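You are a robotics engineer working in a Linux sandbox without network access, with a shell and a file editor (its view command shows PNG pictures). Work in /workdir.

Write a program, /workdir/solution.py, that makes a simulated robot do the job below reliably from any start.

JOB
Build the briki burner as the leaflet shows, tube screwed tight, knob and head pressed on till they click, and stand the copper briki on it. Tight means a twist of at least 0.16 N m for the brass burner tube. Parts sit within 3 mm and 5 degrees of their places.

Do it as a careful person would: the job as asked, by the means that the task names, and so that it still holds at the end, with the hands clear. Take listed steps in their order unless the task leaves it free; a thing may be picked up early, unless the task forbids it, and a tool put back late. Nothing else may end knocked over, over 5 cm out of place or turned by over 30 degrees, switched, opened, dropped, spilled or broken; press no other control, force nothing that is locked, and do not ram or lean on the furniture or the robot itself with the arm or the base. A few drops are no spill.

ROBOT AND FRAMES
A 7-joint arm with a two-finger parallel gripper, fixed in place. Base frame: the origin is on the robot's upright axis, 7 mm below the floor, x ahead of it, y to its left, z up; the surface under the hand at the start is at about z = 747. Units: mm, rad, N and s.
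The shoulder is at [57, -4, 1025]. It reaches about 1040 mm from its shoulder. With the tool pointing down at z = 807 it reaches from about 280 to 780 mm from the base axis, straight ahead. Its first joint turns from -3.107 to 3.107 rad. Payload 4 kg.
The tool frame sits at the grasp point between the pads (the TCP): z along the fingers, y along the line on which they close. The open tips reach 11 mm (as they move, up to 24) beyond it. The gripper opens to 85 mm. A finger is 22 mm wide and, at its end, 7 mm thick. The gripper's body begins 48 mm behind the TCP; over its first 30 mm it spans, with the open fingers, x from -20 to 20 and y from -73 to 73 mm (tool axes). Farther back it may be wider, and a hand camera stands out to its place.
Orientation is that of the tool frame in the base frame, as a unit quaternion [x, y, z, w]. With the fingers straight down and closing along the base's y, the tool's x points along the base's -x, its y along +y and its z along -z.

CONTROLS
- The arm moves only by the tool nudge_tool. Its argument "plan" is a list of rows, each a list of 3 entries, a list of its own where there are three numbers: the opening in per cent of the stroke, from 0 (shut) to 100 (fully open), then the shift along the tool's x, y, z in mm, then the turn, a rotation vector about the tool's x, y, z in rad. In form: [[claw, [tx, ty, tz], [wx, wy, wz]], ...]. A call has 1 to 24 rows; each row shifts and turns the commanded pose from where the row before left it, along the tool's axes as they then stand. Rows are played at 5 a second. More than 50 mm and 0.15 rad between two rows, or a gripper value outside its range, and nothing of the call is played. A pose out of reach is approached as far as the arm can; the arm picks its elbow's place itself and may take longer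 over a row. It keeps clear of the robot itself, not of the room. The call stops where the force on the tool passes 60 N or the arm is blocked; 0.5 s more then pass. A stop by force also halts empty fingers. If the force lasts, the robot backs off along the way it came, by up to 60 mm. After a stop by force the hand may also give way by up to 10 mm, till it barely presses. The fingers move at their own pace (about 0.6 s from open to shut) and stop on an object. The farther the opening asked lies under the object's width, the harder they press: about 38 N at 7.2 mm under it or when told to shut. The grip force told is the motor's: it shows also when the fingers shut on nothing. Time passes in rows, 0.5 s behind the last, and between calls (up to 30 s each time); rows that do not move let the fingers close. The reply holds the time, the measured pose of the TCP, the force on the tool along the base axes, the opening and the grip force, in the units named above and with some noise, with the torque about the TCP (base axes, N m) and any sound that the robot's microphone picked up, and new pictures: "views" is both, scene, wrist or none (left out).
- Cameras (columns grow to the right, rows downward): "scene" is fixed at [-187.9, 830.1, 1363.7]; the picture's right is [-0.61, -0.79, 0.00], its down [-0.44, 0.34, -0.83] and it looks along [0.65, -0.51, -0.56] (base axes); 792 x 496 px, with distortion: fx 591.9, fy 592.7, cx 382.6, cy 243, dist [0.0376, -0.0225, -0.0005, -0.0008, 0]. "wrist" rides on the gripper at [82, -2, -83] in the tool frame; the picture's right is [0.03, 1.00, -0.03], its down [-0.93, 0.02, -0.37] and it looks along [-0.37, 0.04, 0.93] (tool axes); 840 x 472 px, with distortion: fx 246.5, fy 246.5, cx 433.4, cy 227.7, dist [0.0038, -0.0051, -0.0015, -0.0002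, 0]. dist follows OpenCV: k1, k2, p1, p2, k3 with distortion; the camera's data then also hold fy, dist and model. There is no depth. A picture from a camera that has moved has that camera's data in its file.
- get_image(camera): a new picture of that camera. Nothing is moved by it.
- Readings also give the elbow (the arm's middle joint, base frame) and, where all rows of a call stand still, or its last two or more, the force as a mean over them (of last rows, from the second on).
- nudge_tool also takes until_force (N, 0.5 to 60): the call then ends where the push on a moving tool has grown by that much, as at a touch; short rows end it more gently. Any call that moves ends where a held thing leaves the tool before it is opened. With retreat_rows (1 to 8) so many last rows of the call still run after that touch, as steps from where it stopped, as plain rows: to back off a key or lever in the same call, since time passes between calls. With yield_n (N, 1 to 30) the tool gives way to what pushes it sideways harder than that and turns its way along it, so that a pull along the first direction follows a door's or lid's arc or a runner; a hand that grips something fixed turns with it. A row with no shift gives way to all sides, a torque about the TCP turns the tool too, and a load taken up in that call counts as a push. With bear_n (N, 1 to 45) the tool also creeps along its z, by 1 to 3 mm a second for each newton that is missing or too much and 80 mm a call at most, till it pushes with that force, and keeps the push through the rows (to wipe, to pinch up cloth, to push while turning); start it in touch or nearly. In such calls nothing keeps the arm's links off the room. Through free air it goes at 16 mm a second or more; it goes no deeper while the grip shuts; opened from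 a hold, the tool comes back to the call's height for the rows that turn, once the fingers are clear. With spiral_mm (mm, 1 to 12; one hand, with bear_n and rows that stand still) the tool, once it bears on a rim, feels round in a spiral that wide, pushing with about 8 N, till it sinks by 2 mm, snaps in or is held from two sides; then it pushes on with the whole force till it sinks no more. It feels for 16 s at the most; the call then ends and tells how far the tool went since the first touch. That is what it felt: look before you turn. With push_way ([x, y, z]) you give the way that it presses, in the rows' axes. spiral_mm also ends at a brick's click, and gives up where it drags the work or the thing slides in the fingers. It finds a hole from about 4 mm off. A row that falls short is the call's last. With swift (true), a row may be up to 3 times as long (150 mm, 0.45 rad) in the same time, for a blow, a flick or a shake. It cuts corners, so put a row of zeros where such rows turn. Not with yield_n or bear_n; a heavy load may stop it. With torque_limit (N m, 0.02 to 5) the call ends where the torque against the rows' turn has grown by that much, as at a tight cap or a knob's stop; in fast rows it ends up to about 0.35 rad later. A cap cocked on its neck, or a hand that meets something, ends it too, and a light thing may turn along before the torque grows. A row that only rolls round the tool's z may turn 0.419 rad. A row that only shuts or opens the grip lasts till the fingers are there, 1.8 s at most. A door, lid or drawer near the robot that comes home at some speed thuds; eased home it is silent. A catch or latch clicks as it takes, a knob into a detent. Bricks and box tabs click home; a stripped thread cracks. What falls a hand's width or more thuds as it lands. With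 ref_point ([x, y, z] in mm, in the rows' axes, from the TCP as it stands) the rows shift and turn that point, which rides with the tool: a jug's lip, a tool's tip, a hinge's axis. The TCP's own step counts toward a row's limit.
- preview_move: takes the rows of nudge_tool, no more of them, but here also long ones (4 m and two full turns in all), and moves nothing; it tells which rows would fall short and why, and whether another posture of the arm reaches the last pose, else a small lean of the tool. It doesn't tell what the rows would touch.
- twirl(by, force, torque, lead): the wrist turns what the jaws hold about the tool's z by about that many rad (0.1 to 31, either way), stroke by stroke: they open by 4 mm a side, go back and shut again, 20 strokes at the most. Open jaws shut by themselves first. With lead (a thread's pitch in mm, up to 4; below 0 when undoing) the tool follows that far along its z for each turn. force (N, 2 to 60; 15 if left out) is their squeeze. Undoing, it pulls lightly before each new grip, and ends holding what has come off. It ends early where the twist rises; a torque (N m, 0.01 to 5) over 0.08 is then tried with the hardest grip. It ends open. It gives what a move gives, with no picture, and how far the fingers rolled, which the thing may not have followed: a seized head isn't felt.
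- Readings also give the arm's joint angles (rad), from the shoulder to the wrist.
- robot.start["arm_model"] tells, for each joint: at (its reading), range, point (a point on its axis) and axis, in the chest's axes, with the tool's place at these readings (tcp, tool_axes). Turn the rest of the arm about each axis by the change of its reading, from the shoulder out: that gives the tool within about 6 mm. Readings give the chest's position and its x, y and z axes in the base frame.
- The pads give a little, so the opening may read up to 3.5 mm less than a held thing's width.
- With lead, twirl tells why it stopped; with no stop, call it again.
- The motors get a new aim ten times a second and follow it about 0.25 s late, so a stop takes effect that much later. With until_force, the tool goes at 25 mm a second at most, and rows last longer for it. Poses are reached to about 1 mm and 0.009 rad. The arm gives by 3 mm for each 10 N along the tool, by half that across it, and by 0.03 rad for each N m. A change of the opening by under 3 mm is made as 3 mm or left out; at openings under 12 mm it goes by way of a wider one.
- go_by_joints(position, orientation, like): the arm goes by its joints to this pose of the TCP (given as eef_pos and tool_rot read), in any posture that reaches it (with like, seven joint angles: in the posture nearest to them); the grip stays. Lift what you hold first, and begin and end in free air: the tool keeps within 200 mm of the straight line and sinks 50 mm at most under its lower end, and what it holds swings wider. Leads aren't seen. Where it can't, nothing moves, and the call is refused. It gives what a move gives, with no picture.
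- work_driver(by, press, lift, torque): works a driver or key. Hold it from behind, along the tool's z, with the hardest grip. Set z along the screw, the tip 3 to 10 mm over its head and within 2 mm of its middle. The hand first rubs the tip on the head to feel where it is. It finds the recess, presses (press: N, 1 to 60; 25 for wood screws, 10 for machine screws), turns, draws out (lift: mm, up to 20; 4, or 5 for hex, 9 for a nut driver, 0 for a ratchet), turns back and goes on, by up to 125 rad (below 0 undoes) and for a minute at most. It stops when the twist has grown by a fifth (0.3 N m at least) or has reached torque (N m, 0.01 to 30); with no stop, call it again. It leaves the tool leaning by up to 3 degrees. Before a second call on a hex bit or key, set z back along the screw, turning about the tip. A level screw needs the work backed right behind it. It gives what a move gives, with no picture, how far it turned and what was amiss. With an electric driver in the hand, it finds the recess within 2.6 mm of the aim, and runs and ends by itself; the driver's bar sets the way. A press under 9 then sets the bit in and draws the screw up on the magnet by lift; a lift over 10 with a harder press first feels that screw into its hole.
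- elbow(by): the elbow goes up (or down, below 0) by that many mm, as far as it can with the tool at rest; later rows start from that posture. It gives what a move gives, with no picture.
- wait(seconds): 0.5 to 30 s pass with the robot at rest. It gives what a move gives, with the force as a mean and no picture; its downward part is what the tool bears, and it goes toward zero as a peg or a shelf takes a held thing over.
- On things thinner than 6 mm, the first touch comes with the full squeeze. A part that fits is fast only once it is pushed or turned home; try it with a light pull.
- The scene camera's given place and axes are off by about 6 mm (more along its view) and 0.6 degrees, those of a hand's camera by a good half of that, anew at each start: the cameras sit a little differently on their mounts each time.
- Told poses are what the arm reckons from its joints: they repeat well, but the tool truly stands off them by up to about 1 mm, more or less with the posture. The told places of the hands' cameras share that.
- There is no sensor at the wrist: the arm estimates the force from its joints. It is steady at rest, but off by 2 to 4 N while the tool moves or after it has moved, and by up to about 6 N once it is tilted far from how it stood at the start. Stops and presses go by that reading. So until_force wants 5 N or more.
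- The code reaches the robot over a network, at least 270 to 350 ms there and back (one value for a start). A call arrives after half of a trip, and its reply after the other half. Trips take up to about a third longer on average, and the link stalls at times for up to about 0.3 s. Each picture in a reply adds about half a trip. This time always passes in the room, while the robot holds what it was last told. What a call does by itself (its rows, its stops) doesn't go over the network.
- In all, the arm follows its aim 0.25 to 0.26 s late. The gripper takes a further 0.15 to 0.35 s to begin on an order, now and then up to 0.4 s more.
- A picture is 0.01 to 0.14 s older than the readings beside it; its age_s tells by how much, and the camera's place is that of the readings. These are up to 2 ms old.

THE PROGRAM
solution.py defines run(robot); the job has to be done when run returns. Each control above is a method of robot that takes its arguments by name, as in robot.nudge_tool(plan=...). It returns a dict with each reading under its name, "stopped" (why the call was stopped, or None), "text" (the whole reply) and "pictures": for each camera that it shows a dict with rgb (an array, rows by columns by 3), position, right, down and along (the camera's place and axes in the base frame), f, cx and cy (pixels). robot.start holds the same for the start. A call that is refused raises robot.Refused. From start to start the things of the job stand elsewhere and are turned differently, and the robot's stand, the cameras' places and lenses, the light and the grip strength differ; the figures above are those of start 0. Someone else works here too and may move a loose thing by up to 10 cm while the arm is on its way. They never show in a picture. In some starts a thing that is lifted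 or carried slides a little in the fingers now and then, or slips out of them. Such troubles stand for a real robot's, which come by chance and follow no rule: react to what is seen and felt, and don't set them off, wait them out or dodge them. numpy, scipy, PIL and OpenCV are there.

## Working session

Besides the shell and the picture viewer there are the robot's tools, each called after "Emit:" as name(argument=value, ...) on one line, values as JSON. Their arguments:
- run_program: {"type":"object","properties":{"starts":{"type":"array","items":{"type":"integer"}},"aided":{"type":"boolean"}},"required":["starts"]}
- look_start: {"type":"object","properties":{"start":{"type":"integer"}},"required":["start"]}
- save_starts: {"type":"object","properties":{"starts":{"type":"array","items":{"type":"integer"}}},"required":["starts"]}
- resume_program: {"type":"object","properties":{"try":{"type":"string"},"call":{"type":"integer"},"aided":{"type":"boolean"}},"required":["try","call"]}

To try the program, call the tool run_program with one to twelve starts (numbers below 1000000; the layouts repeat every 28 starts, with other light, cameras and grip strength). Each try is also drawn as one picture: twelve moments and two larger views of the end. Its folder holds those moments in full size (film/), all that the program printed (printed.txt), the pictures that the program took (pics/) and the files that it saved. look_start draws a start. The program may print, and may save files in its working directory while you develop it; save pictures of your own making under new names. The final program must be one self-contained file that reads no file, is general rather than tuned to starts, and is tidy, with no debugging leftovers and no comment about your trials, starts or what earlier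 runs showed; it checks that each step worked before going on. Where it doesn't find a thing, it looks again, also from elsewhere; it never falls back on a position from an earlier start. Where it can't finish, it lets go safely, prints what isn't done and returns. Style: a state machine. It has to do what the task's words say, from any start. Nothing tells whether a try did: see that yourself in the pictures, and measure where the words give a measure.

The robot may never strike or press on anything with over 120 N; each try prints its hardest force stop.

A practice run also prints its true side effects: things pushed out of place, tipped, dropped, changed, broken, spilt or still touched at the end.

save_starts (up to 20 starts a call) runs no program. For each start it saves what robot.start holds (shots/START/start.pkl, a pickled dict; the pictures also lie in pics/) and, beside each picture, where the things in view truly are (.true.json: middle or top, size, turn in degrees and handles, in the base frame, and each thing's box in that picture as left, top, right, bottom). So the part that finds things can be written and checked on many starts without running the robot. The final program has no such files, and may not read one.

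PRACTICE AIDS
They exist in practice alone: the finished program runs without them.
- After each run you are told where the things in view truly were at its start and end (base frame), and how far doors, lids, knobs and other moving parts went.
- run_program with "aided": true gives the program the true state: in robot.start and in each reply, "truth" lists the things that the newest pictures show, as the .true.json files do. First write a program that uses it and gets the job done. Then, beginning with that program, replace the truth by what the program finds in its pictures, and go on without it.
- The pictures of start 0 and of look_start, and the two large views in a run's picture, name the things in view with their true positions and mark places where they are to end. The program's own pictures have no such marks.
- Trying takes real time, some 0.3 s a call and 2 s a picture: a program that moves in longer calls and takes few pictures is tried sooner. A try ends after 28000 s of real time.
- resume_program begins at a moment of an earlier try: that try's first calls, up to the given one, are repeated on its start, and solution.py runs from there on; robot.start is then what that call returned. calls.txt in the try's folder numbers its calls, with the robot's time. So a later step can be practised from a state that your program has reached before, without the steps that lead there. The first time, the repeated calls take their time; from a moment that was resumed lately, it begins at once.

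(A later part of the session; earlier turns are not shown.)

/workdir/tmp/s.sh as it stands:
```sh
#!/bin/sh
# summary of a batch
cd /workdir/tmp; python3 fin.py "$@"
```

Emit:
run_program(starts=[79,83,84], aided=true)

```text
start 79: the program ran to its end; ended at 1029 s after 416 calls; force stops 0; side effects: none; picture: runs/031_start79/film.png
truly, at the start (base frame, mm): blue burner tank middle [555.0, 347.0, 780.0], turned 60.0 degrees; steel wind shield middle [272.0, 463.0, 750.0], turned 137.0 degrees; black pot support middle [721.0, 244.0, 799.0], turned -174.0 degrees; black pot support middle [726.0, 201.0, 799.0], turned -174.0 degrees; black pot support middle [730.0, 158.0, 799.0], turned -174.0 degrees; copper briki middle [566.0, 153.0, 798.0], turned 54.0 degrees; black valve knob middle [393.0, 348.0, 752.0], turned -44.0 degrees; brass burner tube middle [381.0, 529.0, 755.0], turned 92.0 degrees; brass burner head middle [334.0, 374.0, 752.0], turned -34.0 degrees; small parts block middle [708.0, 199.0, 756.0], turned -174.0 degrees
truly, at the end (base frame, mm): blue burner tank middle [552.0, 349.0, 780.0], turned 57.0 degrees; steel wind shield middle [553.0, 349.0, 860.0], turned 119.0 degrees; black pot support middle [516.0, 372.0, 839.0], turned 147.0 degrees; black pot support middle [550.0, 305.0, 839.0], turned -93.0 degrees; black pot support middle [591.0, 368.0, 839.0], turned 27.0 degrees; copper briki middle [593.0, 368.0, 944.0], turned 26.0 degrees; black valve knob middle [596.0, 320.0, 804.0], turned -1.0 degrees

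start 83: the program crashed; ended at 859 s after 325 calls; force stops 0; side effects: none; picture: runs/031_start83/film.png
truly, at the start (base frame, mm): blue burner tank middle [424.0, 436.0, 775.0], turned -27.0 degrees; steel wind shield middle [365.0, 594.0, 749.0], turned -33.0 degrees; black pot support middle [703.0, 321.0, 791.0], turned 48.0 degrees; black pot support middle [674.0, 347.0, 791.0], turned 48.0 degrees; black pot support middle [646.0, 372.0, 791.0], turned 48.0 degrees; copper briki middle [548.0, 297.0, 791.0], turned 58.0 degrees; black valve knob middle [188.0, 445.0, 750.0], turned -123.0 degrees; brass burner tube middle [228.0, 497.0, 753.0], turned -157.0 degrees; brass burner head middle [284.0, 291.0, 750.0], turned -25.0 degrees; pepper mill middle [375.0, 238.0, 831.0], turned 164.0 degrees; green coffee pack middle [454.0, -290.0, 760.0], turned -29.0 degrees
truly, at the end (base frame, mm): blue burner tank middle [419.0, 437.0, 775.0], turned -30.0 degrees; steel wind shield middle [419.0, 437.0, 846.0], turned -48.0 degrees; black pot support middle [437.0, 404.0, 827.0], turned -60.0 degrees; black pot support middle [437.0, 469.0, 827.0], turned 60.0 degrees; black pot support middle [633.0, 357.0, 759.0], turned 48.0 degrees; copper briki middle [548.0, 297.0, 791.0], turned 58.0 degrees; black valve knob middle [396.0, 397.0, 796.0], turned -133.0 degrees; brass burner tube middle [419.0, 437.0, 825.0], turned 15.0 degrees; brass burner head middle [419.0, 437.0, 850.0], turned -86.0 degrees; pepper mill middle [375.0, 238.0, 831.0], turned 164.0 degrees
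Traceback (most recent call last):
  File "solution.py", line 1972, in run
    try: _run(_Spy(robot))
         ~~~~^^^^^^^^^^^^^
  File "solution.py", line 1905, in run
    Job(robot).run()
    ~~~~~~~~~~~~~~^^
  File "solution.py", line 1619, in run
    state = state()
  File "solution.py", line 1918, in go_on
    old=self.bench.places[self.part];self.bench.places[self.part]=self.planner.seats()[0][1].place
        ~~~~~~~~~~~~~~~~~^^^^^^^^^^^
KeyError: 'support 3'

start 84: the program ran to its end; ended at 953 s after 386 calls; force stops 0; side effects: none; picture: runs/031_start84/film.png
truly, at the start (base frame, mm): blue burner tank middle [469.0, 463.0, 785.0], turned -52.0 degrees; steel wind shield middle [198.0, 496.0, 756.0], turned -61.0 degrees; black pot support middle [535.0, 336.0, 804.0], turned -27.0 degrees; black pot support middle [554.0, 374.0, 804.0], turned -27.0 degrees; black pot support middle [574.0, 412.0, 804.0], turned -27.0 degrees; copper briki middle [317.0, 340.0, 803.0], turned -100.0 degrees; black valve knob middle [252.0, 387.0, 757.0], turned -21.0 degrees; brass burner tube middle [349.0, 538.0, 760.0], turned 141.0 degrees; brass burner head middle [387.0, 581.0, 757.0], turned 62.0 degrees; brass thumb nut middle [24.0, 637.0, 755.0], turned -75.0 degrees
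truly, at the end (base frame, mm): blue burner tank middle [469.0, 463.0, 785.0], turned -58.0 degrees; steel wind shield middle [469.0, 463.0, 865.0], turned -89.0 degrees; black pot support middle [506.0, 487.0, 844.0], turned 32.0 degrees; black pot support middle [471.0, 419.0, 844.0], turned -88.0 degrees; black pot support middle [431.0, 483.0, 844.0], turned 152.0 degrees; copper briki middle [471.0, 419.0, 949.0], turned -86.0 degrees; black valve knob middle [425.0, 435.0, 809.0], turned -152.0 degrees; brass burner tube middle [469.0, 463.0, 842.0], turned 41.0 degrees; brass burner head middle [469.0, 463.0, 870.0], turned 4.0 degrees
```

```bash
cd /workdir && tmp/s.sh 031; grep -h SCORES runs/031*/out.txt | sort -k3,3 -k2,2 -s | cut -c8-
```

```text
031_start79 L23 t1029 F18 snaps2 ref1 briki off1.0 yaw-1 tilt0 dz -0 0 -0 -0 0,0,-1 -1
031_start83 L27 t859 F34 snaps2 ref0 briki off204.2 yaw118 tilt0 dz 1 1 0 1 0,0,-44 -128
     1 knob: it is no longer where it was seen
     1 support 1: it slipped out of the fingers
     1 KeyError: 'support 3'
031_start84 L0 t953 F42 snaps2 ref0 briki off1.3 yaw2 tilt0 dz 1 1 -0 -0 0,0,-1 -1
ABSENT  briki [0.19 0.14 0.1  0.32] [0.19 0.18 0.14 0.14]
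ABSENT  briki [0.18 0.16 0.09 0.26] [0.18 0.17 0.14 0.14]
ABSENT  head [0.   0.06 0.03 0.09] [0.   0.02 0.03 0.04]
ABSENT  head [0.   0.08 0.03 0.01] [0.   0.03 0.03 0.04]
ABSENT  head [0.   0.08 0.02 0.08] [0.   0.03 0.02 0.03]
ABSENT  shield [0.   0.01 0.01 0.01] [0.   0.01 0.01 0.  ]
ABSENT  shield [0.   0.   0.01 0.01] [0.   0.   0.01 0.01]
ABSENT  shield [0.   0.   0.01 0.01] [0. 0. 0. 0.]
ABSENT  support 1 [0.28 0.08 0.01 0.22] [0.28 0.11 0.09 0.11]
ABSENT  support 2 [0.21 0.05 0.02 0.18] [0.21 0.12 0.06 0.08]
ABSENT  support 3 [0.14 0.04 0.01 0.18] [0.14 0.11 0.06 0.08]
ABSENT  support 1 [0.17 0.03 0.04 0.02] [0.17 0.18 0.1  0.08]
ABSENT  support 2 [0.2  0.02 0.02 0.02] [0.2  0.1  0.11 0.08]
ABSENT  support 1 [0.14 0.06 0.01 0.08] [0.14 0.07 0.04 0.04]
ABSENT  support 2 [0.16 0.03 0.01 0.04] [0.16 0.07 0.05 0.04]
ABSENT  support 3 [0.15 0.05 0.   0.06] [0.15 0.06 0.05 0.04]
ABSENT  tube [0.48 0.09 0.19 0.4 ] [0.48 0.36 0.13 0.35]
ABSENT  tube [0.47 0.12 0.09 0.56] [0.47 0.4  0.08 0.5 ]
ABSENT  tube [0.4  0.09 0.09 0.5 ] [0.4  0.31 0.08 0.36]
PRESENT briki [0.6  0.73 0.64 0.57 0.54] [0.6  0.66 0.66 0.64 0.64]
PRESENT briki [0.7  0.87 0.7  0.65 0.56] [0.7  0.84 0.83 0.79 0.77]
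PRESENT head [0.75 0.88 0.9  0.75 0.98] [0.75 0.81 0.85 0.83 0.85]
PRESENT head [0.79 0.87 0.85 0.72 0.92] [0.79 0.83 0.84 0.81 0.83]
PRESENT head [0.8  0.89 0.87 0.74 0.95] [0.8  0.85 0.85 0.83 0.86]
PRESENT knob [0.74 0.87 0.75 0.77 0.88] [0.74 0.83 0.79 0.79 0.82]
PRESENT knob [0.74 0.85 0.8  0.77 0.91] [0.74 0.8  0.8  0.8  0.82]
PRESENT knob [0.7  0.82 0.79 0.89 0.84] [0.7  0.79 0.72 0.75 0.78]
PRESENT shield [0.82 0.88 0.88 0.77 0.94] [0.82 0.86 0.87 0.84 0.86]
PRESENT shield [0.74 0.86 0.83 0.75 0.87] [0.74 0.81 0.81 0.81 0.82]
PRESENT shield [0.7  0.81 0.78 0.75 0.87] [0.7  0.76 0.76 0.77 0.78]
PRESENT support 1 [0.97 0.9  0.94 0.98 0.86] [0.97 0.96 0.96 0.95 0.94]
PRESENT support 2 [0.96 0.87 0.96 0.93 0.97] [0.96 0.93 0.94 0.95 0.94]
PRESENT support 3 [0.83 0.86 0.78 0.9  0.9 ] [0.83 0.84 0.84 0.87 0.88]
PRESENT support 1 [0.85 0.98 0.92 0.77 0.93] [0.85 0.86 0.92 0.9  0.91]
PRESENT support 2 [0.91 0.75 0.95 0.8  0.87] [0.91 0.9  0.94 0.91 0.93]
PRESENT support 1 [0.9  0.8  0.89 0.9  0.76] [0.9  0.86 0.87 0.89 0.88]
PRESENT support 2 [0.87 0.95 0.86 0.98 0.93] [0.87 0.87 0.87 0.92 0.92]
PRESENT support 3 [0.88 0.89 0.98 0.89 0.98] [0.88 0.9  0.92 0.91 0.92]
PRESENT tube [0.91 0.98 0.77 0.79 0.93] [0.91 0.96 0.85 0.86 0.87]
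PRESENT tube [0.98 0.98 0.76 0.75 0.97] [0.98 0.99 0.94 0.89 0.9 ]
PRESENT tube [0.98 0.98 0.78 0.73 0.98] [0.98 0.99 0.9  0.87 0.89]
```

```bash
cd /workdir; ls; wc -l src/*; ls runs | tail -20
```

```text
__pycache__
build.sh
dev
keep
pics
runs
shots
solution.py
src
start0
tmp
  115 src/a_head.py
  242 src/b_arm.py
  173 src/c_shapes.py
  255 src/d_fit.py
  221 src/e_find.py
  239 src/f_bench.py
   59 src/g_grasp.py
  186 src/h_hand.py
  415 src/i_job.py
 1905 total
026_start74
027_start64
027_start75
028_start64
029_start64
030_start59
030_start60
030_start64
030_start69
030_start76
030_start77
030_start78
030_start79
030_start80
030_start81
030_start82
030_start83
031_start79
031_start83
031_start84
```

```bash
cd /workdir; cat build.sh; cat src/a_head.py src/b_arm.py
```

```text
#!/bin/sh
# ./build.sh            final;  ./build.sh dev [extra.py]   with hook
cd /workdir
if [ "$1" = dev ]; then shift; cat src/*.py "$@" dev/hook.py > solution.py
else cat src/*.py | grep -v '^ *dbg(' > solution.py; fi
python3 -m py_compile solution.py && wc -l solution.py
"""Builds the briki burner and stands the briki on it.

A state machine takes the leaflet's steps in order: knob, tube, wind shield, head,
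three pot supports, briki. Each part is found by its colour, measured by fitting its
outline to pictures from the hand camera, and seated by feel.

Lengths are in mm. The parts' dimensions are those that go with a tank 150 mm wide;
the scale of the set at hand is measured.
"""
import contextlib
import functools
import itertools
import operator
import re

import cv2
import numpy as np
from scipy import ndimage
from scipy.optimize import least_squares
from scipy.spatial import ConvexHull, cKDTree
from scipy.spatial.transform import Rotation

X, Y, Z = np.eye(3)
TAU = 2 * np.pi
by_rating = operator.itemgetter(0)


class Setback(Exception):
    """A step did not work out and has to be taken up again."""


class Refusal(Setback):
    """The robot would not make a move."""


# ---------------------------------------------------------------- geometry

def norm(v):
    return np.linalg.norm(v, axis=-1)


def unit(v):
    return v / np.maximum(norm(v), 1e-9)[..., None]


def wrap(angle):
    return (angle + np.pi) % TAU - np.pi


def heading(angle):
    return np.array([np.cos(angle), np.sin(angle), 0.0])


def bearing(v):
    return np.arctan2(v[1], v[0])


def turn(vector):
    return Rotation.from_rotvec(vector).as_matrix()


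def turn_of(matrix):
    return Rotation.from_matrix(matrix).as_rotvec()


def about_y(angle):
    c, s = np.cos(angle), np.sin(angle)
    return np.array([[c, 0, s], [0, 1, 0], [-s, 0, c]])


def about_z(angle):
    c, s = np.cos(angle), np.sin(angle)
    return np.array([[c, -s, 0], [s, c, 0], [0, 0, 1]])


def fingers_down(yaw):
    """The tool's axes with the fingers down and the camera standing out towards yaw."""
    return about_z(yaw) @ np.diag([1.0, -1.0, -1.0])


class Pose:
    """A place p and axes R (as columns)."""

    def __init__(self, p=(0, 0, 0), R=None):
        self.p = np.array(p, float)
        self.R = np.eye(3) if R is None else R

    def __call__(self, points):
        return np.asarray(points) @ self.R.T + self.p

    def __matmul__(self, other):
        return Pose(self(other.p), self.R @ other.R)

    def __add__(self, shift):
        return Pose(self.p + shift, self.R)

    def inverse(self):
        return Pose(-self.p @ self.R, self.R.T)

    def turned(self, R, pivot):
        return Pose(pivot + R @ (self.p - pivot), R @ self.R)

    @property
    def axis(self):
        return self.R[:, 2]

    @property
    def yaw(self):
        return bearing(self.R[:, 0])

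    @property
    def tilt(self):
        return np.arccos(np.clip(self.R[2, 2], -1, 1))


# ---------------------------------------------------------------- the arm

STROKE = 85.0
CAMERA_IN_TOOL = np.array([80.0, 0.0, -82.0])


def tip_reach(opening):
    """How far the finger tips stand beyond the TCP at this opening."""
    return np.sqrt(57.15 ** 2 - (opening / 2 - 5.4) ** 2) - 32.85


class Kinematics:
    """Shoulder, elbow and wrist of the arm, with the link lengths of its model."""

    SIDE_STEPS = (-11.8, 12.9)

    def __init__(self, start):
        model = start["arm_model"]
        point = np.array(model["point"])
        axis = np.array(model["axis"])
        self.shoulder = np.array(start["chest position"]) + [*point[0, :2], point[1, 2]]
        self.upper = abs((point[3] - point[1]) @ axis[2])
        self.fore = abs((point[5] - point[3]) @ axis[4])
        self.hand = norm(model["tcp"] - point[5])
        self.low, self.high = np.array(model["range"]).T

    def chain(self, q):
        """The elbow, the wrist and the tool's pose at these joint angles."""
        R = about_z(q[0]) @ about_y(q[1])
        elbow = self.shoulder + R @ [0, self.SIDE_STEPS[0], self.upper]
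        R = R @ about_z(-q[2]) @ about_y(q[3])
        wrist = elbow + R @ [0, self.SIDE_STEPS[1], self.fore]
        R = R @ about_z(-q[4]) @ about_y(q[5]) @ about_z(np.pi - q[6])
        return elbow, wrist, Pose(wrist + self.hand * R[:, 2], R)

    def postures(self, pose):
        """The joint angles for a pose with the elbow up, for both ways of bending the wrist."""
        w = pose.p - self.hand * pose.axis - self.shoulder
        bend = np.clip((w @ w - self.upper ** 2 - self.fore ** 2) / (2 * self.upper * self.fore), -1, 1)
        q1, q4 = bearing(w), np.arccos(bend)
        q2 = np.arccos(w[2] / norm(w)) - np.arctan2(self.fore * np.sin(q4), self.upper + self.fore * bend)
        m = (about_z(q1) @ about_y(q2 + q4)).T @ pose.R
        q5, q6, q7 = -np.arctan2(m[1, 2], m[0, 2]), np.arccos(np.clip(m[2, 2], -1, 1)), np.arctan2(m[2, 1], m[2, 0])
        return np.array([[q1, q2, 0, q4, q5, q6, q7], [q1, q2, 0, q4, wrap(q5 + np.pi), -q6, wrap(q7 + np.pi)]])

    def leeway(self, q):
        """How far joint angles stay from their ends and from awkward postures; below 0 they won't do."""
        return min((q - self.low).min() - 0.1, (self.high - q).min() - 0.1,
                   q[3] - 0.22, 2.3 - abs(q[4]), abs(q[5]) - 0.2)

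    def solve(self, pose):
        return max(self.postures(pose), key=self.leeway)

    def nearest(self, pose, joints):
        return min(self.postures(pose), key=lambda q: abs(q - joints).sum())

    def slack(self, pose):
        return self.leeway(self.solve(pose))

    def legs(self, first, last):
        """Postures on the way between two others, so close that the tool runs nearly straight between them."""
        for count in range(1, 6):
            way = np.linspace(first, last, 2 * count + 1)
            places = np.array([self.chain(q)[2].p for q in way])
            bulge = places[1::2] - (places[:-1:2] + places[2::2]) / 2
            if norm(bulge).max() < 130 and bulge[:, 2].min() > -35:
                break
        return way[2::2]

    def outward(self, point):
        return bearing(point - self.shoulder)

    def raised(self, pose, rise):
        """The pose so much higher; drawn in as far as the reach demands, and righted as far as the wrist does."""
        pose = pose + rise * Z
        for _ in range(12):
            wrist = pose.p - self.hand * pose.axis - self.shoulder
            reach = np.sqrt(max((0.992 * (self.upper + self.fore)) ** 2 - wrist[2] ** 2, 0))
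            drawn = pose + min(0, reach - norm(wrist[:2])) * heading(bearing(wrist))
            if self.postures(drawn)[0, 5] < self.high[5] - 0.06:
                break
            pose = pose.turned(turn(0.08 * np.cross(pose.axis, -Z)), pose.p)
        return drawn


class Arm:
    """Moves the tool and keeps the newest readings."""

    TWIST = 0.25

    def __init__(self, robot):
        self.robot = robot
        self.kinematics = Kinematics(robot.start)
        self.reply = robot.start
        self.opening = min(STROKE, self.width)
        self.aim = self.pose
        self.last_holding = self.pose.p
        self.clicked = False

    @property
    def pose(self):
        return Pose(self.reply["eef_pos"], Rotation.from_quat(self.reply["tool_rot"]).as_matrix())

    @property
    def joints(self):
        return np.array(self.reply["joint angles"])

    @property
    def width(self):
        return self.reply["grip_width"]

    @property
    def force(self):
        return np.array(self.reply.get("mean force", self.reply["force"]))

    def call(self, control, **arguments):
        try:
            self.reply = getattr(self.robot, control)(**arguments)
        except self.robot.Refused as refusal:
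            raise Refusal(f"{control} was refused: {refusal}") from None
        self.aim = self.pose
        if self.width > 3:
            self.last_holding = self.pose.p
        for sound in re.findall("snap|click|pop", str(self.reply.get("heard"))):
            self.clicked = sound != "pop"
        if "left the tool" in str(self.reply["stopped"]):
            raise Setback("it slipped out of the fingers")
        return self.reply

    def row(self, shift=(0, 0, 0), twist=(0, 0, 0)):
        return [100 * self.opening / STROKE, [float(v) for v in shift], [float(v) for v in twist]]

    def play(self, rows, **options):
        """Plays rows; tells whether they were stopped."""
        for first in range(0, len(rows), 24):
            if self.call("nudge_tool", plan=rows[first:first + 24], **options)["stopped"]:
                return True
        return False

    def arrive(self, goal):
        """If the tool is as near the goal as the arm's steps allow, the goal is what it aims at."""
        if norm(self.pose.p - goal.p) < 1.6 and norm(turn_of(goal.R.T @ self.pose.R)) < 0.015:
            self.aim = goal

    def go(self, goal, step, **options):
        """Goes straight for the goal in rows no more than step long; tells whether it was stopped."""
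        here = self.aim
        shift, twist = goal.p - here.p, turn_of(here.R.T @ goal.R)
        count = int(max(norm(shift) / step, norm(twist) / 0.12)) + 1
        return self.play([self.row(shift @ here.R @ turn(twist * i / count) / count, twist / count)
                          for i in range(count)], **options)

    def move(self, goal, step=25.0):
        """Goes straight to the goal through free air."""
        for _ in range(3):
            if norm(goal.p - self.aim.p) < 0.3 and norm(turn_of(goal.R.T @ self.aim.R)) < 0.005:
                return
            if self.go(goal, step) or norm(self.force) > 18:
                raise Setback("the hand met something on its way")
            self.arrive(goal)
        if norm(self.pose.p - goal.p) > 10:
            raise Setback("the hand did not get where it was sent")

    def feel(self, goal, force=7.0, step=3.0):
        """Goes slowly to the goal; tells whether it touched something on the way."""
        stopped = self.go(goal, step, until_force=force)
        self.arrive(goal)
        return stopped

    def bear(self, force, **options):
        """Presses straight down with so many newtons."""
        self.play([self.row()] * 8, bear_n=force, push_way=(-Z @ self.pose.R).tolist(), **options)

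    def push(self, force):
        """Pushes down till something clicks or the force is reached, then eases off.

        The arm gives outward under load, so each step also steers it back onto its line.
        """
        line = self.pose
        down = -Z - 0.15 * heading(self.kinematics.outward(line.p))

        def creep(way):
            here = self.pose
            shift = (line.p - here.p) * [1, 1, 0] + way * down
            self.play([self.row(shift @ here.R, turn_of(here.R.T @ line.R)), self.row()])

        for _ in range(4 + int(force / 2)):
            if self.clicked or self.force[2] > force:
                break
            creep(3)
        for _ in range(8):
            if self.force[2] < 5:
                break
            creep(-min(0.7 * self.force[2], 12))

    def twirl(self, angle):
        """Screws what is between the fingers; tells how far they rolled, and the twist that stopped them, if any."""
        self.opening = self.width + 10
        reply = self.call("twirl", by=float(angle), force=20, torque=self.TWIST, lead=float(1.5 * np.sign(angle)))
        stopped = str(reply["stopped"])
        slip = re.search(r"about ([\d.]+) N m", stopped)
        return reply["fingers rolled"], float(slip[1]) if slip else self.TWIST * ("twist" in stopped)

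    def wrench(self):
        """Turns on while pressing down, so that the table holds the work; tells the twist reached."""
        self.grip(0)
        self.bear(20)
        readings = []
        for angle in [0] * 4 + [0.04] * 10:
            self.play([self.row(twist=angle * Z), self.row()])
            readings.append(self.reply["wrist_torque"][2])
            twist = np.mean(readings[-3:]) - np.mean(readings[:4])
            if twist > self.TWIST:
                break
        self.bear(1)
        return twist

    def rise(self, height):
        self.move(self.kinematics.raised(self.aim, height), 12)

    def swing(self, goal, posture):
        """Goes to the goal by the joints. Where the arm finds no way in one go, it first goes a part of it."""
        for share in (1, 0.55, 1, 0.3, 1, 0.75, 1, 0.15, 1, 0.45, 1):
            q = self.joints + share * (posture - self.joints)
            stop = goal if share == 1 else self.kinematics.chain(q)[2]
            with contextlib.suppress(Refusal):
                self.call("go_by_joints", position=stop.p.tolist(), like=q.tolist(),
                          orientation=Rotation.from_matrix(stop.R).as_quat().tolist())
                if self.reply["stopped"] or norm(self.pose.p - stop.p) > 10:
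                    raise Setback("the arm was stopped on its way")
                if share == 1:
                    self.arrive(goal)
                    return
        raise Refusal("the arm finds no way there")

    def grip(self, opening):
        aim = self.aim
        self.opening = float(np.clip(opening, 0, STROKE))
        self.play([self.row()] * 2)
        self.arrive(aim)
```

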